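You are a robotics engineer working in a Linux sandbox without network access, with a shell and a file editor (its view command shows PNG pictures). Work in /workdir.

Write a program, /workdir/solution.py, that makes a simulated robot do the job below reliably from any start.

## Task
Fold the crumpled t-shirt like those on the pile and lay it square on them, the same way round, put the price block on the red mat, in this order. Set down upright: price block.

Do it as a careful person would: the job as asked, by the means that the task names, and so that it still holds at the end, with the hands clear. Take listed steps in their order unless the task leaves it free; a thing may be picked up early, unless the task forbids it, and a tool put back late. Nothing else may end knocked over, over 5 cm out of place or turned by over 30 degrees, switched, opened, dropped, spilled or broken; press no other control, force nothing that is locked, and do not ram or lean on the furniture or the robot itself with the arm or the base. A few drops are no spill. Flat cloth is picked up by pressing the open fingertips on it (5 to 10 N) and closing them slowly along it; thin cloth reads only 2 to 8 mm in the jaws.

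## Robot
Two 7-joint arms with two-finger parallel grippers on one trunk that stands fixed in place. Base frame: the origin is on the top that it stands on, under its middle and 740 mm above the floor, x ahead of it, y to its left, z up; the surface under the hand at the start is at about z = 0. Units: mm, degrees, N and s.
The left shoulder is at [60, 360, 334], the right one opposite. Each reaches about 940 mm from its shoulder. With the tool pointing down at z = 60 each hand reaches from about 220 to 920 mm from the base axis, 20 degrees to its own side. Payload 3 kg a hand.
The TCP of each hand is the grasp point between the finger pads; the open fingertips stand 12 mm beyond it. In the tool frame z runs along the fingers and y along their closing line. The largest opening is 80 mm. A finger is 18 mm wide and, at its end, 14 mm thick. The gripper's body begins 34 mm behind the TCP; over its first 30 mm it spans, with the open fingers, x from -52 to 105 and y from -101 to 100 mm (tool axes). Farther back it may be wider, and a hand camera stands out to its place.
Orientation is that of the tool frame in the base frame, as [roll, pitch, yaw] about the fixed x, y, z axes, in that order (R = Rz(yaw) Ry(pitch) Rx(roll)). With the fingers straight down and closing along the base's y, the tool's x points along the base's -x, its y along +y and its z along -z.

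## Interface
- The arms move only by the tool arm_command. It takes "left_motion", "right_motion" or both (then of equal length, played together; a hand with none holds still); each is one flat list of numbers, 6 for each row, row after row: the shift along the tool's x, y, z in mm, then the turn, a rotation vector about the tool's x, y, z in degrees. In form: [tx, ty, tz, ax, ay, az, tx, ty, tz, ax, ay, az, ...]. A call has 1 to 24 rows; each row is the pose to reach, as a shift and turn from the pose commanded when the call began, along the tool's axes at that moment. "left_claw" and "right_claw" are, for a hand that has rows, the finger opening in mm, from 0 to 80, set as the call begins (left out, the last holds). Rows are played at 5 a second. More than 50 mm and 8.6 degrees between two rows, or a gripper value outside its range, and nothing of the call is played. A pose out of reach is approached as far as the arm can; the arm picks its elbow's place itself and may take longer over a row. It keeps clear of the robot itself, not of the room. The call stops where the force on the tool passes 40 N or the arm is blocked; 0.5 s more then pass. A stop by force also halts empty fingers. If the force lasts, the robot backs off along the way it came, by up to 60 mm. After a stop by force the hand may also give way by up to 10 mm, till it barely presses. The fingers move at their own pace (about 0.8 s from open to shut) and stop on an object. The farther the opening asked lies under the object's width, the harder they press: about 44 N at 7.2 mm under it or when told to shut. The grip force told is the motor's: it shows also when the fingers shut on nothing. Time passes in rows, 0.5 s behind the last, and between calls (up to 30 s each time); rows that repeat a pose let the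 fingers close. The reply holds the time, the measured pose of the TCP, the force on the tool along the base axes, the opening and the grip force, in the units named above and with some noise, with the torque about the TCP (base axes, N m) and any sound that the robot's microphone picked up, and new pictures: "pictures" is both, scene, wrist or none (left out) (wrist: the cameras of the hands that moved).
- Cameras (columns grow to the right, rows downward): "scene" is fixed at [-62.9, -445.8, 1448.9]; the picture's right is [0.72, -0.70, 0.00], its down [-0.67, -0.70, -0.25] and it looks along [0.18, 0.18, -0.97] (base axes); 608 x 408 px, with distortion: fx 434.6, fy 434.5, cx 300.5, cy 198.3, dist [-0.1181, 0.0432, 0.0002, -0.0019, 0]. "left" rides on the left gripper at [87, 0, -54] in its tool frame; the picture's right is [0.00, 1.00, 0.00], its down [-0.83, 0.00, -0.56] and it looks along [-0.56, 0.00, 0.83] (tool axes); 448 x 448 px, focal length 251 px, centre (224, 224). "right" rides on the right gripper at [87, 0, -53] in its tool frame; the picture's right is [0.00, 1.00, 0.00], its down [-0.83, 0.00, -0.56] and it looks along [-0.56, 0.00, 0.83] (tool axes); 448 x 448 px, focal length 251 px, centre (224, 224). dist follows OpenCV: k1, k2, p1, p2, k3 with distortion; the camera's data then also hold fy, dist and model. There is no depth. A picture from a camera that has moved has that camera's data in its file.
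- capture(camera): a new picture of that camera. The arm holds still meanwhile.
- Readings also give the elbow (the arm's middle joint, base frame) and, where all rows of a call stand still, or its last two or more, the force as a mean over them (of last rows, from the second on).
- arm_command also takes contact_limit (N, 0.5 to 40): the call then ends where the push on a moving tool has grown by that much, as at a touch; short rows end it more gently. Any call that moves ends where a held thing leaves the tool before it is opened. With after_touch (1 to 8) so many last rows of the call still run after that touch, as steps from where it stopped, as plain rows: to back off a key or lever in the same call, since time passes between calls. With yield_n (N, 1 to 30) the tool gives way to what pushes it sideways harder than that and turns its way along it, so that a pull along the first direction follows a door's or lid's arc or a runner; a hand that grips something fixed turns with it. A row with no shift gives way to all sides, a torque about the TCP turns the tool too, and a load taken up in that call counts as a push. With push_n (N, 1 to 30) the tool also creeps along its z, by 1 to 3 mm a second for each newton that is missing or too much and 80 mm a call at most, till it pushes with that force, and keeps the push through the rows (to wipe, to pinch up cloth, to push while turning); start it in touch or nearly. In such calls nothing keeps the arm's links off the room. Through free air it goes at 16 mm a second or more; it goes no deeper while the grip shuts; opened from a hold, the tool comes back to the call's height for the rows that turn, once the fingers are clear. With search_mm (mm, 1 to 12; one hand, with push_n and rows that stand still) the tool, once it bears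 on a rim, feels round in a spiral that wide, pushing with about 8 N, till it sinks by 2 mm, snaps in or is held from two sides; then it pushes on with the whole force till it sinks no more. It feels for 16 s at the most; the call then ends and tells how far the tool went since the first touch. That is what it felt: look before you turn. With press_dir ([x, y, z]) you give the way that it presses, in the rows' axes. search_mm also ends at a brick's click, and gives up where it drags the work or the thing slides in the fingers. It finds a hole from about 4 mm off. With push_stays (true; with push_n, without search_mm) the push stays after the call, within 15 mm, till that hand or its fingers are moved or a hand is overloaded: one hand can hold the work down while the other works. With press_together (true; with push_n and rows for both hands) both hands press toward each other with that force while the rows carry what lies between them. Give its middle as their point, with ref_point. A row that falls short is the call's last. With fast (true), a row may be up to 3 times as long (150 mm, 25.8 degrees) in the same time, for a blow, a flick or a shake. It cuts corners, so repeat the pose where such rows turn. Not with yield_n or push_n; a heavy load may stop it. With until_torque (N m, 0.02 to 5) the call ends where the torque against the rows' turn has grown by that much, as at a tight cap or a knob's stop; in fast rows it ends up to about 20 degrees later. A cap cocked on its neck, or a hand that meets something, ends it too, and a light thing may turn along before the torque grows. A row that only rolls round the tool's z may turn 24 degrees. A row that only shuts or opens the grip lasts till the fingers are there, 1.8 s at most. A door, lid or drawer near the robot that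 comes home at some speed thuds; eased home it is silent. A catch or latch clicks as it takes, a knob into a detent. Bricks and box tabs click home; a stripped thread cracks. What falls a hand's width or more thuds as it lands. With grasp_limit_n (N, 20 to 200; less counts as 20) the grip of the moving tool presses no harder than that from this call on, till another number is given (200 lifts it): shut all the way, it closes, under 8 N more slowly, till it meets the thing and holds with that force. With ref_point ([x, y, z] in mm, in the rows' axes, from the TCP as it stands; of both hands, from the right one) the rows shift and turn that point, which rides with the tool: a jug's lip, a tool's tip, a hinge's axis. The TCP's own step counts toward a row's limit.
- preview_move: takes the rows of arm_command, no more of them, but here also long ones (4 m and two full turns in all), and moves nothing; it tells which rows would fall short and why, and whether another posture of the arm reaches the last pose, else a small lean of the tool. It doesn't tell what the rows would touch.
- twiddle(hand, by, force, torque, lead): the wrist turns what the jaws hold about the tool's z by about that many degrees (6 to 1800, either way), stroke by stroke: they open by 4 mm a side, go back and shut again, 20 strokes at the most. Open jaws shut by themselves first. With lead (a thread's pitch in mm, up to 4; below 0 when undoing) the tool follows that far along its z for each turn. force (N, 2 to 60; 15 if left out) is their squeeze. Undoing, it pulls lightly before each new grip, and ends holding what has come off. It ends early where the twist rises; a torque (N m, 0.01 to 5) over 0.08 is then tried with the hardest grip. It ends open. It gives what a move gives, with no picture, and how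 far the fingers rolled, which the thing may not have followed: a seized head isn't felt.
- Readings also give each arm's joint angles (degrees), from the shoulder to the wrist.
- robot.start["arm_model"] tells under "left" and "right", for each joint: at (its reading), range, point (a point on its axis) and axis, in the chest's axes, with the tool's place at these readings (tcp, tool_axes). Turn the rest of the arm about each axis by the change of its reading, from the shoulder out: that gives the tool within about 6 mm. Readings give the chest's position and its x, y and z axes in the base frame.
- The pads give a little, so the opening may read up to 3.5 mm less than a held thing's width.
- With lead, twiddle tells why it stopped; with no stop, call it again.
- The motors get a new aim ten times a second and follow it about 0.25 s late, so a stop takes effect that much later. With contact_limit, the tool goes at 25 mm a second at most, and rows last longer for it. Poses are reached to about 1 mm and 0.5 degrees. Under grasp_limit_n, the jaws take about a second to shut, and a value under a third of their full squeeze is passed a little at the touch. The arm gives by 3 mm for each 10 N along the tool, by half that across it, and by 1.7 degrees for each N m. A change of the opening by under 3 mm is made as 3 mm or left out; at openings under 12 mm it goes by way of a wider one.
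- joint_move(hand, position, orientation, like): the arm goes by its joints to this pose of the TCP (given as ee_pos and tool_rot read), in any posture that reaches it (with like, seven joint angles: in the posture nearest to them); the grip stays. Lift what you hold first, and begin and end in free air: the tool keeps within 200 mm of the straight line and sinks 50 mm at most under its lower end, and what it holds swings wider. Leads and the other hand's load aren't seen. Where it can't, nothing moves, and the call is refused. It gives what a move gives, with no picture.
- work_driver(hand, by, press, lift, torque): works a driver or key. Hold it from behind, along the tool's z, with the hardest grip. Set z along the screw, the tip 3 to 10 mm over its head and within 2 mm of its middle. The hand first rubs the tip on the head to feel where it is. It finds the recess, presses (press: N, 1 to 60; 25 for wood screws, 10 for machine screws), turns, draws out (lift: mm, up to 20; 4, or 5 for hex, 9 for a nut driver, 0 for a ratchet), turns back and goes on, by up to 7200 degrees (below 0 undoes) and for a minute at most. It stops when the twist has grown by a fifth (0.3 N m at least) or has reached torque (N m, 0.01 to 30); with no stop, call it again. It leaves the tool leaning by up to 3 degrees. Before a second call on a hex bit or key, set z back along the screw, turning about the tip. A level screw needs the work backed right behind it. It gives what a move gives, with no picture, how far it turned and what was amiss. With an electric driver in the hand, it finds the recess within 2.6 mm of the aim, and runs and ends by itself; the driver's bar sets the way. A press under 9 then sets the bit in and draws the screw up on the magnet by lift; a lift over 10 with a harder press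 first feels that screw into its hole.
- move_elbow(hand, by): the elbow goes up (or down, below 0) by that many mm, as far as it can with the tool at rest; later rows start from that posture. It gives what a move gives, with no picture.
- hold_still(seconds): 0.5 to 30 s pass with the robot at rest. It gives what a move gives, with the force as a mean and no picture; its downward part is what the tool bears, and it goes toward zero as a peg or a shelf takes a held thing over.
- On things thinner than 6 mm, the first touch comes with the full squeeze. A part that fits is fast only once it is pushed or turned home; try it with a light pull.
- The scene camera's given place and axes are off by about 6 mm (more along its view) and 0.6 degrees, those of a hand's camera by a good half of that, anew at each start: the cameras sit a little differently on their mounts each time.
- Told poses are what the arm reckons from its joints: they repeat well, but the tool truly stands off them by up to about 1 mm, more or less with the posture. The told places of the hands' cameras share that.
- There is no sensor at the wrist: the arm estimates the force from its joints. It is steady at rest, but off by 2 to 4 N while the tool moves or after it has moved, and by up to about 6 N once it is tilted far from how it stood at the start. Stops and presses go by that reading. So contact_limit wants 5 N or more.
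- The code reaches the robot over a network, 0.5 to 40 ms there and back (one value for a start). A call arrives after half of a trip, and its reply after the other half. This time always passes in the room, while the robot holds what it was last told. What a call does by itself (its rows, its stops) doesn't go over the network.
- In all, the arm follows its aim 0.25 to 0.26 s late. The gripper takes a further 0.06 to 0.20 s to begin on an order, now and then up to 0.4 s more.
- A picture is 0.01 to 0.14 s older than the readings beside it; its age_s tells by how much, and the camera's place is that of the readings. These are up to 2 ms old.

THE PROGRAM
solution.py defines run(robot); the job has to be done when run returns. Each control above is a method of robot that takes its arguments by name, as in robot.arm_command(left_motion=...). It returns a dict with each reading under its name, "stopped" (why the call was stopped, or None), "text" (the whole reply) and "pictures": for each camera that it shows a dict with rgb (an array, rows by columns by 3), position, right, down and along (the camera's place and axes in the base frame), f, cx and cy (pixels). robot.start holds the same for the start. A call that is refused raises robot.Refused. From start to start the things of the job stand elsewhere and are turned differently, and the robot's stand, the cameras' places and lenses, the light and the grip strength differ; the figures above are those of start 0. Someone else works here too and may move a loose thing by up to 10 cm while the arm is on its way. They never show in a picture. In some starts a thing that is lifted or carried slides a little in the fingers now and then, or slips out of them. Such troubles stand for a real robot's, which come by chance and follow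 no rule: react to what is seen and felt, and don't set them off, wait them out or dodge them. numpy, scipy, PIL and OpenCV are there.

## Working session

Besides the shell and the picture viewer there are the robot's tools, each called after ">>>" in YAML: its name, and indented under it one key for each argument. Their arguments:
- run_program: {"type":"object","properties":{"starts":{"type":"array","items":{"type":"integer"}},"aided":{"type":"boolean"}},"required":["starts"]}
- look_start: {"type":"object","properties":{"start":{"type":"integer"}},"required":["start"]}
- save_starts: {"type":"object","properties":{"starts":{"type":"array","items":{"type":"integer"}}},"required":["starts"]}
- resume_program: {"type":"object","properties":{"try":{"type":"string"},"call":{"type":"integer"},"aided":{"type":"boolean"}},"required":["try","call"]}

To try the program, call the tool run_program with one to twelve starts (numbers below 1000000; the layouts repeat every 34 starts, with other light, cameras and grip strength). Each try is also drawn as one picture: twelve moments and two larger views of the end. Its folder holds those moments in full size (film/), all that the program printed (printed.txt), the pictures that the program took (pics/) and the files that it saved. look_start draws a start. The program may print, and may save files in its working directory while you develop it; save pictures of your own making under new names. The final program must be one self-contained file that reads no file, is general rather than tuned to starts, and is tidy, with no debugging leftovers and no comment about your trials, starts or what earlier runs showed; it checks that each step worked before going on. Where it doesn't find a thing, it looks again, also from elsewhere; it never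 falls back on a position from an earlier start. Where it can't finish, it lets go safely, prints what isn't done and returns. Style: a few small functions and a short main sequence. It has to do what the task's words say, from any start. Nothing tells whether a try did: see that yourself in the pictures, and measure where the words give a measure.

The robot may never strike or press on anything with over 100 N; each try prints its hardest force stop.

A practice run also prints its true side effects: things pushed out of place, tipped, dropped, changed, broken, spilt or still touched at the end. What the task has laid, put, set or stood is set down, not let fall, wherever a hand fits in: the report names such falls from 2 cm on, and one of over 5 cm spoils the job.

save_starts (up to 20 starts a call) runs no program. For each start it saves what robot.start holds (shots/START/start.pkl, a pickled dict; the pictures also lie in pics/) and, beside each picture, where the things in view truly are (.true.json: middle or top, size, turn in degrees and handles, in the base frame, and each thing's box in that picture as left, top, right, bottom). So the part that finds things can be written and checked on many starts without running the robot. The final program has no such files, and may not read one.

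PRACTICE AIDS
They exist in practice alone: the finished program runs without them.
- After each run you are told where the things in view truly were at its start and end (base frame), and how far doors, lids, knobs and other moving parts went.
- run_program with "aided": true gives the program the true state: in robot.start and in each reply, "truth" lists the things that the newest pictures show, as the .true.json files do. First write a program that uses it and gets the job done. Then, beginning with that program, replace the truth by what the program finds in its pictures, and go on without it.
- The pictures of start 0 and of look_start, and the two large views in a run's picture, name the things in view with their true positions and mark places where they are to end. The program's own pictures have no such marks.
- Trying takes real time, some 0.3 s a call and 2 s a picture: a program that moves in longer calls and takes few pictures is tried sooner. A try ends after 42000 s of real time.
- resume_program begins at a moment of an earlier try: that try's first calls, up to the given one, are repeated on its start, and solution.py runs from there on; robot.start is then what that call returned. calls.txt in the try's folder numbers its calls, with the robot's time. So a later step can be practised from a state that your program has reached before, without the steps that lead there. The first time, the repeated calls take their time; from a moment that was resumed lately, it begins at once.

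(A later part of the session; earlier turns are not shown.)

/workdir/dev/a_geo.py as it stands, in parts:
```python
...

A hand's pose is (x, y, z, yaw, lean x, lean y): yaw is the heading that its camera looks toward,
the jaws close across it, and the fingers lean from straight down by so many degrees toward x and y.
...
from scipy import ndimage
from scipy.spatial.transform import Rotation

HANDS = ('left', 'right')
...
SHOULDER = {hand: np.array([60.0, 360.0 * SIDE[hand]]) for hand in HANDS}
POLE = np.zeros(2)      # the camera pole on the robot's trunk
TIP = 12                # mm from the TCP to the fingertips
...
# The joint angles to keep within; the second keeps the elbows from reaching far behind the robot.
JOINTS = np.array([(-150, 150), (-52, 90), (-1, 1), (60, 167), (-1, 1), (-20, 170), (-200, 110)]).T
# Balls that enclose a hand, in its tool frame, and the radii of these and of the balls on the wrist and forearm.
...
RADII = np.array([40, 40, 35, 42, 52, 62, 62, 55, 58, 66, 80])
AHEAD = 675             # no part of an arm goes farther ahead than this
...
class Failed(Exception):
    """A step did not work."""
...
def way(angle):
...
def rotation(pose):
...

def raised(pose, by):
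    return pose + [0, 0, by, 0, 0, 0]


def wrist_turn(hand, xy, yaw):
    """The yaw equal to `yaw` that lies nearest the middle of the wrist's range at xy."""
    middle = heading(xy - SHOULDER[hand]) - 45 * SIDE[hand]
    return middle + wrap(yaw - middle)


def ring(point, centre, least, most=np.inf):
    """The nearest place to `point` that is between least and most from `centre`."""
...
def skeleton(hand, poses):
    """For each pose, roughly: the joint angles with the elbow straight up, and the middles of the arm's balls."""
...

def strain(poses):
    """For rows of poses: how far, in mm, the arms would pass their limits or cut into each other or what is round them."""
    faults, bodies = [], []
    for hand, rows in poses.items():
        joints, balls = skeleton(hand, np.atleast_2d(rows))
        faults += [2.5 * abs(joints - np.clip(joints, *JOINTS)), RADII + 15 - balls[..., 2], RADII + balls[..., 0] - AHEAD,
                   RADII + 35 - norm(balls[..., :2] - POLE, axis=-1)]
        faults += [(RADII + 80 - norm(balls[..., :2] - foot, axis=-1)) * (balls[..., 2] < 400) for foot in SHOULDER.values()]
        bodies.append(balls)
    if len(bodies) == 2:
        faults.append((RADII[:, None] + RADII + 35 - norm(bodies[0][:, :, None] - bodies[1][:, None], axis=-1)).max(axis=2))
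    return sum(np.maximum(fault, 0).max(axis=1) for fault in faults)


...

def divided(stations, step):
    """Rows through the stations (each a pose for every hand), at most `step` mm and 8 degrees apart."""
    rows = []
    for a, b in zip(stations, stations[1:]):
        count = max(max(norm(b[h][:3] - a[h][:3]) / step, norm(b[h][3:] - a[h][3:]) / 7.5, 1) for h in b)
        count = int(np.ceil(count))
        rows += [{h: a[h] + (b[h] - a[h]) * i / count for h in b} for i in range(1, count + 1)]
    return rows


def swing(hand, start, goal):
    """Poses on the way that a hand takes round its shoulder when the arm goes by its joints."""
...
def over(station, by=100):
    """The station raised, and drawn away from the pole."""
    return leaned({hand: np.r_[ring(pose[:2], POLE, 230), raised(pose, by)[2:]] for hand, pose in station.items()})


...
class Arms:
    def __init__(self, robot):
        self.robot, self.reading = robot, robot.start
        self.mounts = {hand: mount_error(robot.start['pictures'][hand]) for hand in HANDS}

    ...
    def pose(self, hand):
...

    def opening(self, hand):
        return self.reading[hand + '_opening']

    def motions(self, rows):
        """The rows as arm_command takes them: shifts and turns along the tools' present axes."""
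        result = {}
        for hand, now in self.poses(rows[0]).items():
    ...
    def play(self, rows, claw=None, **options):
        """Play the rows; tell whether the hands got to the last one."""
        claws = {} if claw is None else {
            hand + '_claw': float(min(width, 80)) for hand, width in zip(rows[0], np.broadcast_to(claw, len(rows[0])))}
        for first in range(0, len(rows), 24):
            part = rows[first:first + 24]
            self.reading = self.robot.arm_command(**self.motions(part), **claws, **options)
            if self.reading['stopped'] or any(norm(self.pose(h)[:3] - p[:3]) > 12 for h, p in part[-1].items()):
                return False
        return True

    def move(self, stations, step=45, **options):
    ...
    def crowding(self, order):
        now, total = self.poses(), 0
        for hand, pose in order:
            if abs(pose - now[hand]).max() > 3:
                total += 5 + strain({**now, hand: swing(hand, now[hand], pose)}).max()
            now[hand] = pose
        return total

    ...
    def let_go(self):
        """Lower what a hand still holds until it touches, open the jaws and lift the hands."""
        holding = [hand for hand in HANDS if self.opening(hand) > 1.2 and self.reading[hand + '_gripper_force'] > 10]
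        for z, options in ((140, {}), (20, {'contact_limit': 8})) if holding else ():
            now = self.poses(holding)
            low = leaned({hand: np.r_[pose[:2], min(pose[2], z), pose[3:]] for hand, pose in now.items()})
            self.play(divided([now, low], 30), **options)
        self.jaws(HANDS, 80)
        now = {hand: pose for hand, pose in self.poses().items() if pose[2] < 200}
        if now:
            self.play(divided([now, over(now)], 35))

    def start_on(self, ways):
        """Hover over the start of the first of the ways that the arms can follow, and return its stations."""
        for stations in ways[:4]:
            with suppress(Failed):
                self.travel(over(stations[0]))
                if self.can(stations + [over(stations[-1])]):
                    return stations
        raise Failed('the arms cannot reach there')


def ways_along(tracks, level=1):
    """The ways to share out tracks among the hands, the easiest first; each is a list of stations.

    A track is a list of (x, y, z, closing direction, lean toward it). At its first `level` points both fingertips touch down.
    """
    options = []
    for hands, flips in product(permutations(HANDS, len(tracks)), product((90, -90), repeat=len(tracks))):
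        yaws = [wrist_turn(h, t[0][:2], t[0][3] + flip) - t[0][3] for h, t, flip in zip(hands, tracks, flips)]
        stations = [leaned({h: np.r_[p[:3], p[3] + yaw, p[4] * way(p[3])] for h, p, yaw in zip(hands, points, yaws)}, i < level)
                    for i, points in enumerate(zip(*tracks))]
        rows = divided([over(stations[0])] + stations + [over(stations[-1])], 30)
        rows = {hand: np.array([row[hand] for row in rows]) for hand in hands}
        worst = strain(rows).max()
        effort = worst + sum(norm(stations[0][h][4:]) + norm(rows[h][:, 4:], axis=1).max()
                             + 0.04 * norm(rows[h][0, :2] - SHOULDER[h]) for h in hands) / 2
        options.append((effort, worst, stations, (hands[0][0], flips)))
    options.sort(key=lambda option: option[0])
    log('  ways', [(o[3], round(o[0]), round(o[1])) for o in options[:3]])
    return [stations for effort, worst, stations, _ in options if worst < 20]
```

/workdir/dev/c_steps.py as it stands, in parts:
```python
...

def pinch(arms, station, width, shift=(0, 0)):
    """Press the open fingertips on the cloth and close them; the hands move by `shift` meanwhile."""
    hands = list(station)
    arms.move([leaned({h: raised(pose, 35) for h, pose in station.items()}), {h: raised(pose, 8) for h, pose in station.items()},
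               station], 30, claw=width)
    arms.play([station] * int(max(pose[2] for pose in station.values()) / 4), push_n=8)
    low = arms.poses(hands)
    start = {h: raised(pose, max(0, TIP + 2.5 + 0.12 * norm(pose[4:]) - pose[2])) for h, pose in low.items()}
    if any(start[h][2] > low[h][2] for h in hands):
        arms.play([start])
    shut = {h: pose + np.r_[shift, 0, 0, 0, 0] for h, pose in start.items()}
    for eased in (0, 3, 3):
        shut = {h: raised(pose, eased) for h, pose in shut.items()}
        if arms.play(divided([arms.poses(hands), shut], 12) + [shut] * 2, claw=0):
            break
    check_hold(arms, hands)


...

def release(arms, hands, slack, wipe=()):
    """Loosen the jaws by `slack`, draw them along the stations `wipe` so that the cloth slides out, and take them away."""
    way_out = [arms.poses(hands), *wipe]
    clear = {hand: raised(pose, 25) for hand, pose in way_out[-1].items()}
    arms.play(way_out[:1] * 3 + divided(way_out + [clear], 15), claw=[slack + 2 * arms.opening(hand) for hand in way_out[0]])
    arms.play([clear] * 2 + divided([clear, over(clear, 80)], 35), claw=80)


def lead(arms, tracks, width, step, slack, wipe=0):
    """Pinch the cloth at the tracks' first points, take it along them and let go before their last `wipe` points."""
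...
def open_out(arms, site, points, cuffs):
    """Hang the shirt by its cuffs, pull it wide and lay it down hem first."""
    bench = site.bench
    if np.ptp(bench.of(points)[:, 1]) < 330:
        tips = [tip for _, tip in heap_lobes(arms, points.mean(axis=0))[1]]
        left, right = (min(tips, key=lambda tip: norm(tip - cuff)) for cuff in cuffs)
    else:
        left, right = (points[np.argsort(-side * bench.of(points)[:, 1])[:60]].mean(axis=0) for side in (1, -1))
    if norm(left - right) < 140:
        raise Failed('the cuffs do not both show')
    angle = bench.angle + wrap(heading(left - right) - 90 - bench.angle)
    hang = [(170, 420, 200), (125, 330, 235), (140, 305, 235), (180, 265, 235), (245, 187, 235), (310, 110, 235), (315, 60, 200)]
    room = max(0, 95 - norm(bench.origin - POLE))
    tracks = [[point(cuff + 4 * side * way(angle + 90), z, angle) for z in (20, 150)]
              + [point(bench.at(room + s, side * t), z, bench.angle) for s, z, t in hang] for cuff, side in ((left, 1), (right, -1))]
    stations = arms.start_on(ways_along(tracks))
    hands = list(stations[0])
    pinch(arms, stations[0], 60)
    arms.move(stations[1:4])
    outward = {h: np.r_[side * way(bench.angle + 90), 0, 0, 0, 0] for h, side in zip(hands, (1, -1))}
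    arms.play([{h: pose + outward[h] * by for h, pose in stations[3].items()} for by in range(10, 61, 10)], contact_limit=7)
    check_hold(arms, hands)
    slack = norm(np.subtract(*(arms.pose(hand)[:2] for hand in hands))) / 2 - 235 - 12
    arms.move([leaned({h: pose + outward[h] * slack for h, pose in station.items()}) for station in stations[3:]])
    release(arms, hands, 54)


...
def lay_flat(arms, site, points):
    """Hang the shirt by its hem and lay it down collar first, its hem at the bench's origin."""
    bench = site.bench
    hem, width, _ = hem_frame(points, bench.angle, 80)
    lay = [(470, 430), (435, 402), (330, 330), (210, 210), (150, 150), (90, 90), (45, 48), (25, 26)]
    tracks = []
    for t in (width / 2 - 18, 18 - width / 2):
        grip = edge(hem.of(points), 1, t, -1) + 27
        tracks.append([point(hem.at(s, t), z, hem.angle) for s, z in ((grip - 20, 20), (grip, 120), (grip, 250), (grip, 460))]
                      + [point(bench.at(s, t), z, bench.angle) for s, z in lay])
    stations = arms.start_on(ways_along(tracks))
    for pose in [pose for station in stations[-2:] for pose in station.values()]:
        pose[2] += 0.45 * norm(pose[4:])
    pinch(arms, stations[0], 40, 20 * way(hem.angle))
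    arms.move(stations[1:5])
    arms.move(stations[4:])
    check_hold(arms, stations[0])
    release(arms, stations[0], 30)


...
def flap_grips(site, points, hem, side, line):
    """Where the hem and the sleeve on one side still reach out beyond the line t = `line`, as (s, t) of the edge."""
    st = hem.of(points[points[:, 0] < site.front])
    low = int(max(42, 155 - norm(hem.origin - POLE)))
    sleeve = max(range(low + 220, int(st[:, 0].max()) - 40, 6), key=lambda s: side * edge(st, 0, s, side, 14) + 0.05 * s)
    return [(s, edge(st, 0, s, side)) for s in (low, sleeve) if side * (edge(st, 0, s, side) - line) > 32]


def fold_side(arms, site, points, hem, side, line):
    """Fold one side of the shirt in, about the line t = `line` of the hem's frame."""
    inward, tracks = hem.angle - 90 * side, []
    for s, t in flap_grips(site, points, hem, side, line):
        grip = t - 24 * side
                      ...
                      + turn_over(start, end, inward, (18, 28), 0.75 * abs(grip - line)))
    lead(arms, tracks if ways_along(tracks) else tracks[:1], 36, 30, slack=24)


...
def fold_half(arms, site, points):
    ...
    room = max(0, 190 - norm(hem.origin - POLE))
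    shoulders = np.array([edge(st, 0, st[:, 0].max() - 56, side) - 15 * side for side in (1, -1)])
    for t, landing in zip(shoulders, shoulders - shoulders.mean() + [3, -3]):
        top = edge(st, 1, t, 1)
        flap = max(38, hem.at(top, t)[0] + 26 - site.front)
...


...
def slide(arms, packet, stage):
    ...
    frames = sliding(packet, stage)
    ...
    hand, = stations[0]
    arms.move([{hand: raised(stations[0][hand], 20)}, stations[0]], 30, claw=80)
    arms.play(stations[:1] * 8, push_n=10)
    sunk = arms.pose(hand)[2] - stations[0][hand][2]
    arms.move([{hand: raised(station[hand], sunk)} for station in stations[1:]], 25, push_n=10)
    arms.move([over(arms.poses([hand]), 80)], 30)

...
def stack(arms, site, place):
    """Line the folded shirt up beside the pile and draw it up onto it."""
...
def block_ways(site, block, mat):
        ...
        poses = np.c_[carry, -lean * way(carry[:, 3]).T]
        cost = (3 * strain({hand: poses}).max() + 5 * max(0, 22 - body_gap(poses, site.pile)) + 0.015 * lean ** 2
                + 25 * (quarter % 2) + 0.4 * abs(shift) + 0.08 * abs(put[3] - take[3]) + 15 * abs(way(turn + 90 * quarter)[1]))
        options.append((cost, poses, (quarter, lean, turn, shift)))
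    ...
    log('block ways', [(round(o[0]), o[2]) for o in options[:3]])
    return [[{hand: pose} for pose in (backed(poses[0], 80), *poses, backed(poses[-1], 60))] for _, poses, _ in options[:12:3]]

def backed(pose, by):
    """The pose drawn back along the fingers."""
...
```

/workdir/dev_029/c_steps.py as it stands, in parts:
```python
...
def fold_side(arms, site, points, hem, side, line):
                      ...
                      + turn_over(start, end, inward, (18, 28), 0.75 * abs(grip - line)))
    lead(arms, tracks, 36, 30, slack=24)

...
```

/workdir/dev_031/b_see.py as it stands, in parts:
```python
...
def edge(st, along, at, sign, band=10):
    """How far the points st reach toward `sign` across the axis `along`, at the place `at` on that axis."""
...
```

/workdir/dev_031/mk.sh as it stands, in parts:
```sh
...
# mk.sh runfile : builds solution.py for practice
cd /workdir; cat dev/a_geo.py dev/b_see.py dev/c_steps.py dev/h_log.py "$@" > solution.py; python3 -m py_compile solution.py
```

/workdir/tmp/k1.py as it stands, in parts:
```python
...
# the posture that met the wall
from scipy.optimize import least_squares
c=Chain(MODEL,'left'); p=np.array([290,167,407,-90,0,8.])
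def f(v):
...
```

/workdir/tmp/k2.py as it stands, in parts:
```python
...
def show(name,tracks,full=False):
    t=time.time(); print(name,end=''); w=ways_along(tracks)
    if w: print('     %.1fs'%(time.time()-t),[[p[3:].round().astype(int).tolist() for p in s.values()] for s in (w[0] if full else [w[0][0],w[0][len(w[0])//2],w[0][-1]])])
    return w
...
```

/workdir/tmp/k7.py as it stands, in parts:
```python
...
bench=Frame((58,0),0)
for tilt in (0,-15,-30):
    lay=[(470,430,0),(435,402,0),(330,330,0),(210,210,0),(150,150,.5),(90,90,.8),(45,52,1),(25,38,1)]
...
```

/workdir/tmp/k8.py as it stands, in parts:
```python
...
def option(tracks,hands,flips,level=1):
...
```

```bash
cd /workdir; mkdir -p dev_039; cp dev/*.py dev_039/; python3 - <<'E'
import re
p='dev/a_geo.py'; s=open(p).read()
a=s.index('def strain(poses):'); b=s.index('def divided(')
s=s[:a]+'''def faults(poses):
    """For rows of poses: how far, in mm, the arms would pass each of their limits or cut into each other or what is round them."""
    parts, bodies = [], []
    for hand, rows in poses.items():
        joints, balls = skeleton(hand, np.atleast_2d(rows))
        parts += [2.5 * abs(joints - np.clip(joints, *JOINTS)), 3 * (RADII + 15 - balls[..., 2]), 3 * (RADII + balls[..., 0] - AHEAD),
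                  RADII + 35 - norm(balls[..., :2] - POLE, axis=-1)]
        parts += [np.minimum(RADII + 80 - norm(balls[..., :2] - foot, axis=-1), 430 - balls[..., 2]) for foot in SHOULDER.values()]
        bodies.append(balls)
    if len(bodies) == 2:
        parts.append((RADII[:, None] + RADII + 35 - norm(bodies[0][:, :, None] - bodies[1][:, None], axis=-1)).max(axis=2))
    return np.maximum(np.hstack(parts), 0)


def strain(poses):
    return norm(faults(poses), axis=1).max()


def eased(stations, level=0):
    """The stations with the hands leaned as little and as evenly as frees them of strain.

    At the first `level` stations no lean along a closing line is added, so that both fingertips still reach the table.
    """
    plain = np.array([list(station.values()) for station in stations])
    axes = np.stack([way(plain[..., 3] + quarter) for quarter in (0, 90)])
    axes[1, :, :level] = 0

    def posed(leans):
        added = np.einsum('...sha,axsh->...shx', leans, axes)
        return plain + np.concatenate([np.zeros(added.shape[:-1] + (4,)), added], axis=-1)

    def misfits(rows):
        leans = rows.reshape(len(rows), len(plain), -1, 2)
        poses = posed(leans).reshape(-1, *plain.shape[1:])
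        parts = faults(dict(zip(stations[0], poses.transpose(1, 0, 2)))), leans * [0.5, 1.2], np.diff(leans, axis=1)
        return np.hstack([part.reshape(len(rows), -1) for part in parts])

    size = 2 * plain[..., 0].size
    best = least_squares(lambda x: misfits(x[None])[0], np.zeros(size), lambda x: (misfits(x + np.eye(size)) - misfits(x[None])).T,
                         bounds=(-42, 42), x_scale=10, ftol=0.003, max_nfev=15).x
    return [dict(zip(stations[0], poses)) for poses in posed(best.reshape(len(plain), -1, 2))]


def leaned(station):
    return eased([station])[0]


'''+s[b:]
s=s.replace("from scipy.spatial","from scipy.optimize import least_squares\nfrom scipy.spatial")
s=s.replace('''    """The station raised, and drawn away from the pole."""
    return leaned({hand: np.r_[ring(pose[:2], POLE, 230), raised(pose, by)[2:]] for hand, pose in station.items()})''','''    """The station raised, its hands drawn away from each other and from the pole."""
    middle, apart = np.mean([pose[:2] for pose in station.values()], axis=0), 100 * (len(station) - 1)
    return leaned({h: np.r_[ring(ring(pose[:2], middle, apart), POLE, 230), raised(pose, by)[2:]] for h, pose in station.items()})''')
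s=s.replace("total += 5 + strain({**now, hand: swing(hand, now[hand], pose)}).max()","total += 5 + strain({**{h: np.tile(p, (16, 1)) for h, p in now.items()}, hand: swing(hand, now[hand], pose)})")
a=s.index("        stations = [leaned({h: np.r_[p[:3], p[3] + yaw"); b=s.index("        effort = worst")
s=s[:a]+'''        stations = eased([{h: np.r_[p[:3], p[3] + yaw, p[4] * way(p[3])] for h, p, yaw in zip(hands, points, yaws)}
                          for points in zip(*tracks)], level)
        rows = divided([over(stations[0])] + stations + [over(stations[-1])], 30)
        rows = {hand: np.array([row[hand] for row in rows]) for hand in hands}
        worst = strain(rows)
'''+s[b:]
s=s.replace("if worst < 20]","if worst < 60]")
s=s.replace("any(norm(self.pose(h)[:3] - p[:3]) > 12 for h, p in part[-1].items())","any(apart(self.pose(h), pose) > 1 for h, pose in part[-1].items())")
s=s.replace('''def wrist_turn(''','''def apart(a, b):
    """How far two poses are apart, counted in steps of 12 mm or 4 degrees."""
    return max(norm(a[:3] - b[:3]) / 12, np.degrees((rotation(a).inv() * rotation(b)).magnitude()) / 4)


def wrist_turn(''')
s=s.replace("middle, apart = np.mean([pose[:2] for pose in station.values()], axis=0), 100 * (len(station) - 1)","middle, spread = np.mean([pose[:2] for pose in station.values()], axis=0), 100 * (len(station) - 1)").replace("middle, apart), POLE","middle, spread), POLE")
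open(p,'w').write(s)
p='dev/c_steps.py'; s=open(p).read()
s=s.replace("3 * strain({hand: poses}).max()","3 * strain({hand: poses})")
open(p,'w').write(s)
E
sed -i 's/for tilt in (0,-15,-30)/for tilt in (0,)/' tmp/k7.py; python3 tmp/k7.py; python3 tmp/k2.py
```

```text
lay 0  ways [(('l', (-90, 90)), 85, 28), (('l', (-90, -90)), 140, 72), (('l', (90, 90)), 140, 72)]
     1.7s [[[-90, 0, 10], [90, 0, -10]], [[-90, -2, 10], [90, -2, -10]], [[-90, -1, 7], [90, -1, -7]], [[-90, 0, 5], [90, 0, -5]], [[-90, 0, 4], [90, 0, -4]], [[-90, 0, 5], [90, 0, -5]], [[-90, 0, 7], [90, 0, -7]], [[-90, -1, 10], [90, -1, -10]], [[-90, -3, 17], [90, -3, -16]], [[-90, -4, 18], [90, -5, -18]], [[-90, -3, 18], [90, -5, -18]], [[-90, -2, 18], [90, -4, -18]]]
side1  ways [(('r', (-90, -90)), 61, 7), (('r', (-90, 90)), 62, 5), (('r', (90, 90)), 64, 4)]
     1.2s [[[180, -14, 0], [-180, -9, 0]], [[180, -15, -3], [-180, -10, 0]], [[180, -18, -3], [-180, -12, 0]], [[180, -21, -2], [-180, -15, 1]], [[180, -22, 1], [-180, -16, 1]], [[180, -19, 5], [-180, -15, 0]], [[180, -16, 7], [-180, -14, 0]]]
side-1  ways [(('l', (90, -90)), 61, 4), (('l', (90, 90)), 61, 7), (('l', (-90, -90)), 62, 4)]
     1.3s [[[-180, -14, 0], [0, -9, 0]], [[-180, -15, 2], [0, -10, 0]], [[-180, -18, 3], [0, -12, 0]], [[-180, -21, 2], [0, -14, 0]], [[-180, -22, 1], [0, -15, -1]], [[-180, -23, 0], [0, -16, -1]], [[-180, -22, -1], [0, -17, -1]]]
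A open  ways [(('r', (-90, 90)), 54, 17), (('r', (90, 90)), 82, 22), (('r', (-90, -90)), 82, 22)]
     1.7s [[[90, 0, -1], [-90, 0, 1]], [[90, 0, -4], [-90, 0, 4]], [[90, -4, -18], [-90, -4, 18]]]
A lay  ways [(('r', (-90, 90)), 38, 6), (('r', (-90, -90)), 103, 48), (('r', (90, 90)), 108, 47)]
     2.4s [[[90, 0, -3], [-90, 0, 3]], [[90, 0, -6], [-90, 0, 6]], [[90, 0, -1], [-90, 0, 1]]]
A side1  ways [(('r', (-90, -90)), 24, 0), (('r', (90, -90)), 24, 0), (('r', (90, 90)), 24, 1)]
     0.9s [[[0, 0, 0], [0, 0, 0]], [[0, 0, 0], [0, 1, 0]], [[0, 0, 0], [0, 0, 0]]]
A side1  ways [(('r', (90, 90)), 41, 2), (('r', (-90, -90)), 41, 3), (('r', (90, -90)), 42, 3)]
     1.4s [[[180, -6, 0], [-180, 7, 0]], [[180, -8, 1], [-180, 10, -1]], [[180, -5, 0], [-180, 7, 0]]]
A side-1  ways [(('l', (90, 90)), 42, 3), (('l', (-90, -90)), 42, 3), (('l', (-90, 90)), 43, 3)]
     1.3s [[[0, -5, 0], [0, 8, 0]], [[0, -9, -1], [0, 10, 1]], [[0, -6, 0], [0, 5, 0]]]
A half  ways [(('r', (90, -90)), 54, 16), (('r', (-90, -90)), 159, 81), (('r', (90, 90)), 160, 83)]
     1.7s [[[90, 3, 2], [-90, 3, -2]], [[90, 0, 3], [-90, 0, -3]], [[90, 22, 4], [-90, 22, -4]]]
B open  ways [(('l', (-90, 90)), 60, 13), (('l', (90, 90)), 124, 51), (('l', (-90, -90)), 124, 51)]
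     1.5s [[[-90, 0, 6], [90, 0, -6]], [[-90, -5, 26], [90, -5, -26]], [[-90, -1, 9], [90, -1, -9]]]
B lay  ways [(('l', (-90, 90)), 90, 27), (('l', (-90, -90)), 138, 71), (('l', (90, 90)), 142, 71)]
     2.3s [[[-90, 0, 9], [90, 0, -21]], [[-90, 0, 7], [90, 0, -8]], [[-90, -2, 18], [90, -3, -18]]]
B side1  ways [(('r', (-90, -90)), 62, 9), (('r', (-90, 90)), 63, 5), (('r', (90, -90)), 65, 6)]
     1.2s [[[180, -15, 0], [-180, -8, 0]], [[180, -23, -1], [-180, -13, 0]], [[180, -16, 8], [-180, -9, 0]]]
B side1  ways [(('r', (90, 90)), 62, 5), (('r', (90, -90)), 62, 7), (('r', (-90, -90)), 64, 8)]
     1.0s [[[0, -8, 0], [0, -18, 0]], [[0, -15, -1], [0, -24, 1]], [[0, -13, 2], [0, -25, 1]]]
   hem only  ways [(('r', (90,)), 24, 2), (('r', (-90,)), 25, 2), (('l', (90,)), 57, 12)]
     0.1s [[[0, -8, 0]], [[0, -15, -1]], [[0, -15, 1]]]
   sleeve only  ways [(('l', (90,)), 8, 1), (('l', (-90,)), 8, 1), (('r', (90,)), 13, 0)]
     0.1s [[[0, 0, 0]], [[0, 0, 0]], [[0, 0, 0]]]
B side-1  ways [(('l', (-90, -90)), 61, 5), (('l', (-90, 90)), 62, 6), (('l', (90, 90)), 63, 7)]
     1.1s [[[0, -7, 0], [0, -17, 0]], [[0, -14, 2], [0, -23, -1]], [[0, -13, -3], [0, -25, -1]]]
   hem only  ways [(('l', (-90,)), 24, 2), (('l', (90,)), 25, 2), (('r', (-90,)), 58, 12)]
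     0.1s [[[0, -8, 0]], [[0, -15, 1]], [[0, -15, -1]]]
   sleeve only  ways [(('r', (-90,)), 10, 2), (('r', (90,)), 10, 2), (('l', (90,)), 13, 0)]
     0.0s [[[0, 0, 0]], [[0, 0, 0]], [[0, 0, 0]]]
B half  ways [(('l', (90, -90)), 54, 9), (('l', (-90, -90)), 123, 40), (('l', (90, 90)), 123, 40)]
     1.4s [[[-90, -3, -3], [90, -3, 3]], [[-90, 0, -3], [90, 0, 3]], [[-90, -22, -3], [90, -22, 3]]]
```

```bash
cd /workdir; python3 - <<'E'
p='dev/a_geo.py'; s=open(p).read()
s=s.replace("(60, 167)","(60, 164)")
s=s.replace('''        self.robot, self.reading = robot, robot.start
''','''        self.robot, self.reading, self.claws = robot, robot.start, {}
''')
s=s.replace('''        for first in range(0, len(rows), 24):
''','''        self.claws.update(claws)
        for first in range(0, len(rows), 24):
''')
s=s.replace('''    def opening(self, hand):
        return self.reading[hand + '_opening']
''','''    def opening(self, hand):
        return self.reading[hand + '_opening']

    def holds(self, hand):
        return self.claws.get(hand + '_claw') == 0 and self.opening(hand) > 1.2
''')
s=s.replace("holding = [hand for hand in HANDS if self.opening(hand) > 1.2 and self.reading[hand + '_gripper_force'] > 10]","holding = list(filter(self.holds, HANDS))")
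s=s.replace('''        """Hover over the start of the first of the ways that the arms can follow, and return its stations."""
        for stations in ways[:4]:
''','''        """Hover over the start of the easiest of the ways that the arms can follow, and return its stations."""
        for _, stations in sorted(ways, key=lambda option: option[0])[:4]:
''')
s=s.replace('''"""The ways to share out tracks among the hands, the easiest first; each is a list of stations.''','''"""The ways to share out tracks among the hands; each is a measure of its effort and a list of stations.''')
s=s.replace("return [stations for effort, worst, stations, _ in options if worst < 60]","return [(effort, stations) for effort, worst, stations, _ in options if worst < 60]")
open(p,'w').write(s)

p='dev/c_steps.py'; s=open(p).read()
a=s.index('def pinch('); b=s.index('def release(')
s=s[:a]+'''def pressing(pose, width):
    """The pose at the height where the fingertips, `width` apart, press on cloth that lies on the table."""
    corners = rotation(pose).apply(list(product((-9, 9), (-14 - width / 2, 14 + width / 2), [TIP])))
    return np.r_[pose[:2], 1.8 - corners[:, 2].min(), pose[3:]]


def pinch(arms, station, width, shift=(0, 0)):
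    """Press the open fingertips on the cloth and close them; the hands move by `shift` meanwhile."""
    low = {hand: pressing(pose, width) for hand, pose in station.items()}
    arms.move([raised_all(low, by) for by in (50, 20, 5, 4, 3, 2, 1, 0)], 30, claw=width)
    for eased_by in (0, 3, 6):
        shut = {hand: pose + np.r_[shift, eased_by, 0, 0, 0] for hand, pose in low.items()}
        if arms.play(divided([arms.poses(low), shut], 12) + [shut] * 2, claw=0):
            break
    check_hold(arms, low)


def check_hold(arms, hands):
    if not all(map(arms.holds, hands)):
        raise Failed('it is not in the jaws')


'''+s[b:]
s=s.replace("raised_all(low, by)","raised(low, by)")
s=s.replace("clear = {hand: raised(pose, 25) for hand, pose in way_out[-1].items()}","clear = raised(way_out[-1], 25)")
s=s.replace('''    arms.move([{hand: raised(stations[0][hand], 20)}, stations[0]], 30, claw=80)
''','''    arms.move([raised(stations[0], 20), stations[0]], 30, claw=80)
''').replace("[{hand: raised(station[hand], sunk)} for station in stations[1:]]","[raised(station, sunk) for station in stations[1:]]")
s=s.replace('''    arms.play([{h: pose + outward[h] * by for h, pose in stations[3].items()} for by in range(10, 61, 10)], contact_limit=7)
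    check_hold(arms, hands)
    slack = norm(np.subtract(*(arms.pose(hand)[:2] for hand in hands))) / 2 - 235 - 12
    arms.move([leaned({h: pose + outward[h] * slack for h, pose in station.items()}) for station in stations[3:]])
''','''    arms.play([{h: pose + outward[h] * by for h, pose in stations[3].items()} for by in range(3, 19, 3)], contact_limit=5)
    check_hold(arms, hands)
    slack = norm(np.subtract(*(arms.pose(hand)[:2] for hand in hands))) / 2 - 235 - 6
    arms.move([{h: pose + outward[h] * slack for h, pose in station.items()} for station in stations[3:]])
''')
s=s.replace('''    for pose in [pose for station in stations[-2:] for pose in station.values()]:
        pose[2] += 0.45 * norm(pose[4:])
''','').replace("(45, 48), (25, 26)]","(45, 48), (25, 27)]")
s=s.replace('''    low = int(max(42, 155 - norm(hem.origin - POLE)))
    sleeve = max(range(low + 220, int(st[:, 0].max()) - 40, 6), key=lambda s: side * edge(st, 0, s, side, 14) + 0.05 * s)
    return [(s, edge(st, 0, s, side)) for s in (low, sleeve) if side * (edge(st, 0, s, side) - line) > 32]
''','''    sleeve = max(range(260, int(st[:, 0].max()) - 30, 6), key=lambda s: side * edge(st, 0, s, side, 14) - 0.3 * abs(s - 320))
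    return [(s, edge(st, 0, s, side)) for s in (42, sleeve) if side * (edge(st, 0, s, side) - line) > 32]
''')
s=s.replace("lead(arms, tracks if ways_along(tracks) else tracks[:1], 36, 30, slack=24)","lead(arms, tracks, 36, 30, slack=24)")
s=s.replace('''    shoulders = np.array([edge(st, 0, st[:, 0].max() - 56, side) - 15 * side for side in (1, -1)])
    for t, landing in zip(shoulders, shoulders - shoulders.mean() + [3, -3]):
''','''    left, right = (edge(st, 0, st[:, 0].max() - 56, side) for side in (1, -1))
    for half in max((left - right) / 2 - 15, 72) * np.array([1, -1]):
        t, landing = (left + right) / 2 + half, 1.04 * half
''')
s=s.replace("return [[{hand: pose} for pose in (backed(poses[0], 80), *poses, backed(poses[-1], 60))] for _, poses, _ in options[:12:3]]","return [(cost, [{hand: pose} for pose in (backed(poses[0], 80), *poses, backed(poses[-1], 60))]) for cost, poses, _ in options[:12:3]]")
s=s.replace("15 * abs(way(turn + 90 * quarter)[1]))","40 * abs(way(turn + 90 * quarter)[1]))")
open(p,'w').write(s)
p='dev/a_geo.py'; s=open(p).read()
s=s.replace('''def raised(pose, by):
    return pose + [0, 0, by, 0, 0, 0]
''','''def raised(station, by):
    return {hand: pose + [0, 0, by, 0, 0, 0] for hand, pose in station.items()}
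''')
s=s.replace("POLE, 230), raised(pose, by)[2:]] for h, pose in station.items()})","POLE, 230), pose[2:]] for h, pose in raised(station, by).items()})")
s=s.replace("A hand's pose is","A station holds a pose for one hand or both. A hand's pose is")
open(p,'w').write(s)
E
grep -n "raised(" dev/*.py | grep -v '^dev/r' | cut -c1-170; sed -i "s/if w: print('     %.1fs'%(time.time()-t),/w=[x[1] for x in sorted(w,key=lambda x:x[0])]\n    if w: print('     %.1fs'%(time.time()-t),/" tmp/k2.py; python3 tmp/k7.py; python3 tmp/k6.py AB 2>&1 | cut -c1-150; sh dev/mk.sh dev/main.py
```

```text
dev/a_geo.py:75:def raised(station, by):
dev/a_geo.py:188:    return leaned({h: np.r_[ring(ring(pose[:2], middle, spread), POLE, 230), pose[2:]] for h, pose in raised(station, by).items()})
dev/c_steps.py:116:    arms.move([raised(low, by) for by in (50, 20, 5, 4, 3, 2, 1, 0)], 30, claw=width)
dev/c_steps.py:132:    clear = raised(way_out[-1], 25)
dev/c_steps.py:364:    arms.move([raised(stations[0], 20), stations[0]], 30, claw=80)
dev/c_steps.py:367:    arms.move([raised(station, sunk) for station in stations[1:]], 25, push_n=10)
lay 0  ways [(('l', (-90, 90)), 104, 36), (('l', (-90, -90)), 146, 72), (('l', (90, 90)), 146, 72)]
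     2.1s [[[-90, 0, 15], [90, 0, -15]], [[-90, -2, 15], [90, -2, -15]], [[-90, -1, 9], [90, -1, -9]], [[-90, 0, 7], [90, 0, -7]], [[-90, 0, 6], [90, 0, -6]], [[-90, 0, 6], [90, 0, -6]], [[-90, -1, 8], [90, -1, -8]], [[-90, -2, 12], [90, -2, -11]], [[-90, -5, 18], [90, -6, -17]], [[-90, -6, 19], [90, -8, -18]], [[-90, -4, 19], [90, -8, -18]], [[-90, -2, 19], [90, -7, -18]]]
side1  ways [(('r', (-90, -90)), 61, 7), (('r', (-90, 90)), 62, 5), (('r', (90, 90)), 64, 4)]
     1.2s [[[180, -14, 0], [-180, -9, 0]], [[180, -15, -3], [-180, -10, 0]], [[180, -18, -3], [-180, -12, 0]], [[180, -21, -2], [-180, -15, 1]], [[180, -22, 1], [-180, -16, 1]], [[180, -19, 5], [-180, -15, 0]], [[180, -16, 7], [-180, -14, 0]]]
side-1  ways [(('l', (90, -90)), 61, 4), (('l', (90, 90)), 61, 7), (('l', (-90, -90)), 62, 4)]
     1.3s [[[-180, -14, 0], [0, -9, 0]], [[-180, -15, 2], [0, -10, 0]], [[-180, -18, 3], [0, -12, 0]], [[-180, -21, 2], [0, -14, 0]], [[-180, -22, 1], [0, -15, -1]], [[-180, -23, 0], [0, -16, -1]], [[-180, -22, -1], [0, -17, -1]]]
0 stage [ 517. -234.] 3 ((-132.5), 75, -29) | r 11 0 | r 11 0 | draw -132 343 84 61 | r 28 6
1 stage [ 376. -138.] 34 ((-137.5), 38, -140) | r 11 0 | l 11 0 | draw -138 374 92 65 | r 39 15
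3 stage [ 519. -314.] -18 ((-117.5), 120, -8) | r 11 0 | r 11 0 | draw -118 285 70 54 | r 25 4
4 stage [ 411. -276.] 22 ((-137.5), 65, -112) | r 11 0 | l 11 0 | draw -138 374 92 65 | r 36 14
6 stage [ 501. -217.] 5 ((-137.5), 25, -42) | r 11 0 | r 11 0 | draw -138 374 92 65 | r 37 9
8 stage [ 452. -226.] 20 ((-137.5), 69, -73) | r 11 0 | r 11 0 | draw -138 374 92 65 | r 30 12
13 stage [ 449. -195.] 29 ((-137.5), 101, -70) | r 11 0 | r 11 0 | draw -138 374 92 65 | r 25 10
14 stage [ 522. -332.] -16 ((-112.5), 123, -6) | r 11 0 | r 11 0 | draw -112 274 67 53 | r 18 2
15 stage [ 486. -203.] 13 ((-137.5), 47, -46) | r 11 0 | r 11 0 | draw -138 374 92 65 | r 31 8
16 stage [ 520. -317.] -2 ((-137.5), 52, -28) | r 11 0 | r 11 0 | draw -138 374 92 65 | r 30 7
18 stage [ 498. -475.] -32 ((-127.5), 75, -20) | r 11 0 | r 11 0 | draw -128 319 78 58 | r 30 6
19 stage [ 507. -350.] -19 ((-107.5), 55, -19) | r 11 0 | r 11 0 | draw -108 265 65 52 | r 17 1
22 stage [ 501. -332.] -33 ((-112.5), 78, -16) | r 11 0 | r 11 0 | draw -112 274 67 53 | r 36 7
29 stage [ 450. -202.] 21 ((-137.5), 63, -74) | r 11 0 | r 11 0 | draw -138 374 92 65 | r 31 11
30 stage [ 514. -270.] 8 ((-137.5), 77, -24) | r 11 0 | r 11 0 | draw -137 374 92 65 | r 25 6
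2 stage [364. 623.] 167 ((22.5), 13, -57) | l 31 18 | l 17 4 | draw 22 307 75 53 | l 41 9
5 stage [288. 381.] -157 ((-82.5), 13, -131) | r 25 5 | l 34 6 | draw -82 255 63 50 | l 50 10
7 stage [379. 368.] 162 ((-22.5), 12, -42) | l 9 1 | l 9 0 | draw -22 307 75 53 | l 47 12
17 stage [340. 317.] 148 ((-27.5), 12, -80) | r 13 1 | r 9 0 | draw -28 320 78 54 | l 50 13
20 stage [319. 486.] 172 ((-7.5), -5, -4) | l 47 29 | l 24 5 | draw -7 286 70 50 | l 52 12
21 stage [316. 355.] -174 ((-67.5), 12, -154) | l 57 16 | r 18 4 | draw -68 274 67 53 | l 47 10
24 stage [415. 293.] 178 ((-42.5), -16, -4) | l 7 0 | l 8 0 | draw -42 374 92 64 | l 52 18
27 stage [305. 417.] -169 ((-62.5), 14, -64) | l 66 19 | l 28 6 | draw -62 285 70 54 | l 46 11
28 stage [382. 342.] 156 ((-22.5), 19, -38) | l 7 0 | l 8 0 | draw -22 307 75 53 | l 45 12
31 stage [371. 539.] -167 ((-22.5), 9, -49) | l 30 13 | l 15 3 | draw -22 307 75 53 | l 41 11
32 stage [291. 373.] -158 ((-87.5), 27, -128) | r 22 4 | r 27 14 | draw -88 253 62 50 | l 47 10
33 stage [305. 316.] -159 ((-87.5), 21, -164) | r 9 0 | r 9 0 | draw -88 253 62 50 | l 49 10
```

>>> run_program:
  starts: [5,32,33,7,24,2,17,6,31,27]
  aided: true

```text
start 5: the program ran to its end; ended at 307 s after 147 calls; force stops 0; side effects: none; picture: runs/042_start5/film.png
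truly, at the start (base frame, mm): yellow t-shirt middle [196.0, 23.0, 28.0], its own corners (two of the hem, then the upper outer ends) [[261.0, 25.0, 2.0], [208.0, 99.0, 2.0], [171.0, 116.0, 1.0], [262.0, -42.0, 1.0]], the middle of its top edge [94.0, 13.0, 2.0], 20% lying open; price block middle [390.0, 743.0, 17.0], turned -70.0 degrees; red mat top [375.0, 575.0, 3.0], turned 90.0 degrees; folded yellow t-shirt middle [158.0, 601.0, 31.0], turned 113.0 degrees; folded yellow t-shirt middle [150.0, 594.0, 10.0], turned 110.0 degrees
truly, at the end (base frame, mm): yellow t-shirt middle [289.0, 2.0, 4.0], its own corners (two of the hem, then the upper outer ends) [[66.0, -160.0, 11.0], [66.0, 151.0, 6.0], [401.0, 241.0, 8.0], [363.0, -182.0, 1.0]], the middle of its top edge [485.0, 4.0, -9.0], 97% lying open
Stopped, because the step "fold side" does not come out right. Not done: fold the shirt; lay it square on the pile; put the price block on the red mat.

start 32: the program ran to its end; ended at 297 s after 145 calls; force stops 0; side effects: none; picture: runs/042_start32/film.png
truly, at the start (base frame, mm): yellow t-shirt middle [263.0, 155.0, 28.0], its own corners (two of the hem, then the upper outer ends) [[328.0, 156.0, 2.0], [276.0, 231.0, 2.0], [239.0, 249.0, 1.0], [328.0, 89.0, 1.0]], the middle of its top edge [161.0, 146.0, 2.0], 20% lying open; price block middle [401.0, 729.0, 17.0], turned 59.0 degrees; red mat top [375.0, 575.0, 3.0], turned 90.0 degrees; folded yellow t-shirt middle [186.0, 603.0, 31.0], turned 112.0 degrees
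truly, at the end (base frame, mm): yellow t-shirt middle [291.0, 7.0, 5.0], its own corners (two of the hem, then the upper outer ends) [[83.0, -150.0, 7.0], [67.0, 159.0, 6.0], [382.0, 234.0, 1.0], [373.0, -178.0, 1.0]], the middle of its top edge [485.0, 12.0, -10.0], 95% lying open
Stopped, because the step "fold side" does not come out right. Not done: fold the shirt; lay it square on the pile; put the price block on the red mat.

start 33: the program ran to its end; ended at 248 s after 131 calls; force stops 0; side effects: none; picture: runs/042_start33/film.png
truly, at the start (base frame, mm): yellow t-shirt middle [303.0, 66.0, 28.0], its own corners (two of the hem, then the upper outer ends) [[358.0, 30.0, 2.0], [357.0, 122.0, 2.0], [336.0, 157.0, 1.0], [320.0, -26.0, 1.0]], the middle of its top edge [214.0, 116.0, 2.0], 20% lying open; price block middle [331.0, 747.0, 17.0], turned 28.0 degrees; red mat top [425.0, 525.0, 3.0], turned 90.0 degrees; folded yellow t-shirt middle [204.0, 548.0, 31.0], turned 111.0 degrees; folded yellow t-shirt middle [196.0, 540.0, 10.0], turned 109.0 degrees
truly, at the end (base frame, mm): yellow t-shirt middle [288.0, -2.0, 5.0], its own corners (two of the hem, then the upper outer ends) [[64.0, -160.0, 7.0], [68.0, 159.0, 2.0], [391.0, 176.0, 7.0], [355.0, -155.0, 8.0]], the middle of its top edge [485.0, -3.0, 2.0], 92% lying open
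Stopped, because the step "fold side" does not come out right. Not done: fold the shirt; lay it square on the pile; put the price block on the red mat.

start 7: the program ran to its end; ended at 285 s after 153 calls; force stops 0; side effects: none; picture: runs/042_start7/film.png
truly, at the start (base frame, mm): yellow t-shirt middle [161.0, 88.0, 28.0], its own corners (two of the hem, then the upper outer ends) [[226.0, 78.0, 2.0], [187.0, 161.0, 2.0], [154.0, 184.0, 1.0], [215.0, 12.0, 1.0]], the middle of its top edge [60.0, 97.0, 2.0], 20% lying open; price block middle [374.0, 684.0, 17.0], turned -89.0 degrees; red mat top [375.0, 575.0, 3.0], turned 90.0 degrees; folded yellow t-shirt middle [145.0, 568.0, 31.0], turned 72.0 degrees; folded yellow t-shirt middle [136.0, 566.0, 10.0], turned 70.0 degrees
truly, at the end (base frame, mm): yellow t-shirt middle [291.0, 8.0, 4.0], its own corners (two of the hem, then the upper outer ends) [[73.0, -158.0, 2.0], [67.0, 162.0, 8.0], [366.0, 173.0, 1.0], [374.0, -167.0, 1.0]], the middle of its top edge [484.0, 13.0, -7.0], 93% lying open
Stopped, because the step "fold side" does not come out right. Not done: fold the shirt; lay it square on the pile; put the price block on the red mat.

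start 24: the program ran to its end; ended at 297 s after 148 calls; force stops 0; side effects: none; picture: runs/042_start24/film.png
truly, at the start (base frame, mm): yellow t-shirt middle [170.0, 127.0, 28.0], its own corners (two of the hem, then the upper outer ends) [[235.0, 119.0, 2.0], [195.0, 201.0, 2.0], [160.0, 223.0, 1.0], [226.0, 52.0, 1.0]], the middle of its top edge [69.0, 133.0, 2.0], 21% lying open; price block middle [386.0, 724.0, 17.0], turned 60.0 degrees; red mat top [375.0, 575.0, 3.0], turned 90.0 degrees; folded yellow t-shirt middle [148.0, 555.0, 31.0], turned 88.0 degrees; folded yellow t-shirt middle [138.0, 554.0, 10.0], turned 86.0 degrees
truly, at the end (base frame, mm): yellow t-shirt middle [284.0, -3.0, 4.0], its own corners (two of the hem, then the upper outer ends) [[60.0, -162.0, 6.0], [67.0, 155.0, 3.0], [380.0, 222.0, 1.0], [355.0, -167.0, 1.0]], the middle of its top edge [481.0, -3.0, -4.0], 95% lying open; price block middle [386.0, 724.0, 17.0], turned 60.0 degrees; red mat top [375.0, 575.0, 3.0], turned 90.0 degrees
Stopped, because the step "fold side" does not come out right. Not done: fold the shirt; lay it square on the pile; put the price block on the red mat.

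start 2: the program ran to its end; ended at 278 s after 137 calls; force stops 0; side effects: none; picture: runs/042_start2/film.png
truly, at the start (base frame, mm): yellow t-shirt middle [143.0, 95.0, 28.0], its own corners (two of the hem, then the upper outer ends) [[208.0, 103.0, 2.0], [148.0, 172.0, 2.0], [109.0, 186.0, 1.0], [215.0, 36.0, 1.0]], the middle of its top edge [43.0, 75.0, 2.0], 21% lying open; price block middle [382.0, 768.0, 17.0], turned 27.0 degrees; red mat top [375.0, 575.0, 3.0], turned 90.0 degrees; folded yellow t-shirt middle [61.0, 572.0, 31.0], turned 77.0 degrees; folded yellow t-shirt middle [51.0, 573.0, 10.0], turned 74.0 degrees
truly, at the end (base frame, mm): yellow t-shirt middle [288.0, 0.0, 4.0], its own corners (two of the hem, then the upper outer ends) [[67.0, -163.0, 9.0], [65.0, 155.0, 9.0], [365.0, 174.0, 1.0], [359.0, -169.0, 1.0]], the middle of its top edge [484.0, 5.0, -5.0], 94% lying open; price block middle [382.0, 768.0, 17.0], turned 27.0 degrees; red mat top [375.0, 575.0, 3.0], turned 90.0 degrees
Stopped, because the step "fold side" does not come out right. Not done: fold the shirt; lay it square on the pile; put the price block on the red mat.

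start 17: the program ran to its end; ended at 264 s after 141 calls; force stops 0; side effects: none; picture: runs/042_start17/film.png
truly, at the start (base frame, mm): yellow t-shirt middle [266.0, 122.0, 28.0], its own corners (two of the hem, then the upper outer ends) [[332.0, 115.0, 2.0], [288.0, 196.0, 2.0], [253.0, 217.0, 1.0], [324.0, 49.0, 1.0]], the middle of its top edge [165.0, 124.0, 2.0], 20% lying open; price block middle [326.0, 787.0, 17.0], turned 147.0 degrees; red mat top [375.0, 575.0, 3.0], turned 90.0 degrees; folded yellow t-shirt middle [177.0, 593.0, 31.0], turned 58.0 degrees; folded yellow t-shirt middle [168.0, 590.0, 10.0], turned 55.0 degrees
truly, at the end (base frame, mm): yellow t-shirt middle [287.0, 2.0, 4.0], its own corners (two of the hem, then the upper outer ends) [[61.0, -156.0, 3.0], [68.0, 164.0, 8.0], [390.0, 170.0, 1.0], [361.0, -159.0, 1.0]], the middle of its top edge [482.0, 1.0, -4.0], 94% lying open; price block middle [326.0, 787.0, 17.0], turned 147.0 degrees; red mat top [375.0, 575.0, 3.0], turned 90.0 degrees
Stopped, because the step "fold side" does not come out right. Not done: fold the shirt; lay it square on the pile; put the price block on the red mat.

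start 6: the program ran to its end; ended at 290 s after 152 calls; force stops 0; side effects: shop shirt is still touched; picture: runs/042_start6/film.png
truly, at the start (base frame, mm): yellow t-shirt middle [210.0, -62.0, 28.0], its own corners (two of the hem, then the upper outer ends) [[150.0, -35.0, 2.0], [165.0, -126.0, 2.0], [191.0, -157.0, 1.0], [179.0, 26.0, 1.0]], the middle of its top edge [305.0, -98.0, 2.0], 21% lying open; price block middle [93.0, -698.0, 17.0], turned -29.0 degrees; red mat top [25.0, -575.0, 3.0], turned -90.0 degrees; folded yellow t-shirt middle [248.0, -493.0, 31.0], turned -85.0 degrees; folded yellow t-shirt middle [253.0, -481.0, 10.0], turned -88.0 degrees
truly, at the end (base frame, mm): yellow t-shirt middle [225.0, -472.0, 53.0], its own corners (two of the hem, then the upper outer ends) [[312.0, -412.0, 54.0], [320.0, -487.0, 51.0], [253.0, -500.0, 57.0], [196.0, -407.0, 56.0]], the middle of its top edge [334.0, -443.0, 45.0], 25% lying open; price block middle [24.0, -574.0, 20.0], turned -105.0 degrees; red mat top [25.0, -575.0, 3.0], turned -90.0 degrees
Done.

start 31: the program ran to its end; ended at 289 s after 139 calls; force stops 0; side effects: none; picture: runs/042_start31/film.png
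truly, at the start (base frame, mm): yellow t-shirt middle [182.0, 112.0, 28.0], its own corners (two of the hem, then the upper outer ends) [[242.0, 85.0, 2.0], [225.0, 176.0, 2.0], [199.0, 207.0, 1.0], [215.0, 24.0, 1.0]], the middle of its top edge [86.0, 145.0, 2.0], 20% lying open; price block middle [352.0, 732.0, 17.0], turned -16.0 degrees; red mat top [375.0, 575.0, 3.0], turned 90.0 degrees; folded yellow t-shirt middle [68.0, 590.0, 31.0], turned 103.0 degrees; folded yellow t-shirt middle [58.0, 578.0, 10.0], turned 100.0 degrees
truly, at the end (base frame, mm): yellow t-shirt middle [285.0, 1.0, 5.0], its own corners (two of the hem, then the upper outer ends) [[63.0, -159.0, 3.0], [70.0, 155.0, 10.0], [377.0, 223.0, 1.0], [360.0, -154.0, 1.0]], the middle of its top edge [482.0, 1.0, -4.0], 94% lying open
Stopped, because the step "fold side" does not come out right. Not done: fold the shirt; lay it square on the pile; put the price block on the red mat.

start 27: the program ran to its end; ended at 79 s after 46 calls; force stops 0; side effects: shop shirt on the floor; picture: runs/042_start27/film.png
truly, at the start (base frame, mm): yellow t-shirt middle [168.0, 60.0, 28.0], its own corners (two of the hem, then the upper outer ends) [[224.0, 27.0, 2.0], [218.0, 119.0, 2.0], [195.0, 152.0, 1.0], [190.0, -31.0, 1.0]], the middle of its top edge [76.0, 104.0, 2.0], 21% lying open; price block middle [345.0, 818.0, 17.0], turned -127.0 degrees; red mat top [325.0, 575.0, 3.0], turned 90.0 degrees; folded yellow t-shirt middle [127.0, 640.0, 31.0], turned 101.0 degrees; folded yellow t-shirt middle [116.0, 628.0, 10.0], turned 99.0 degrees
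truly, at the end (base frame, mm): yellow t-shirt middle [365.0, -22.0, -724.0], its own corners (two of the hem, then the upper outer ends) [[398.0, -190.0, -703.0], [317.0, 80.0, -708.0], [333.0, 208.0, -739.0], [361.0, -216.0, -732.0]], the middle of its top edge [458.0, 12.0, -738.0], 33% lying open; price block middle [345.0, 818.0, 17.0], turned -127.0 degrees; red mat top [325.0, 575.0, 3.0], turned 90.0 degrees
Stopped, because it is not where it was seen before. Not done: fold the shirt; lay it square on the pile; put the price block on the red mat.
```

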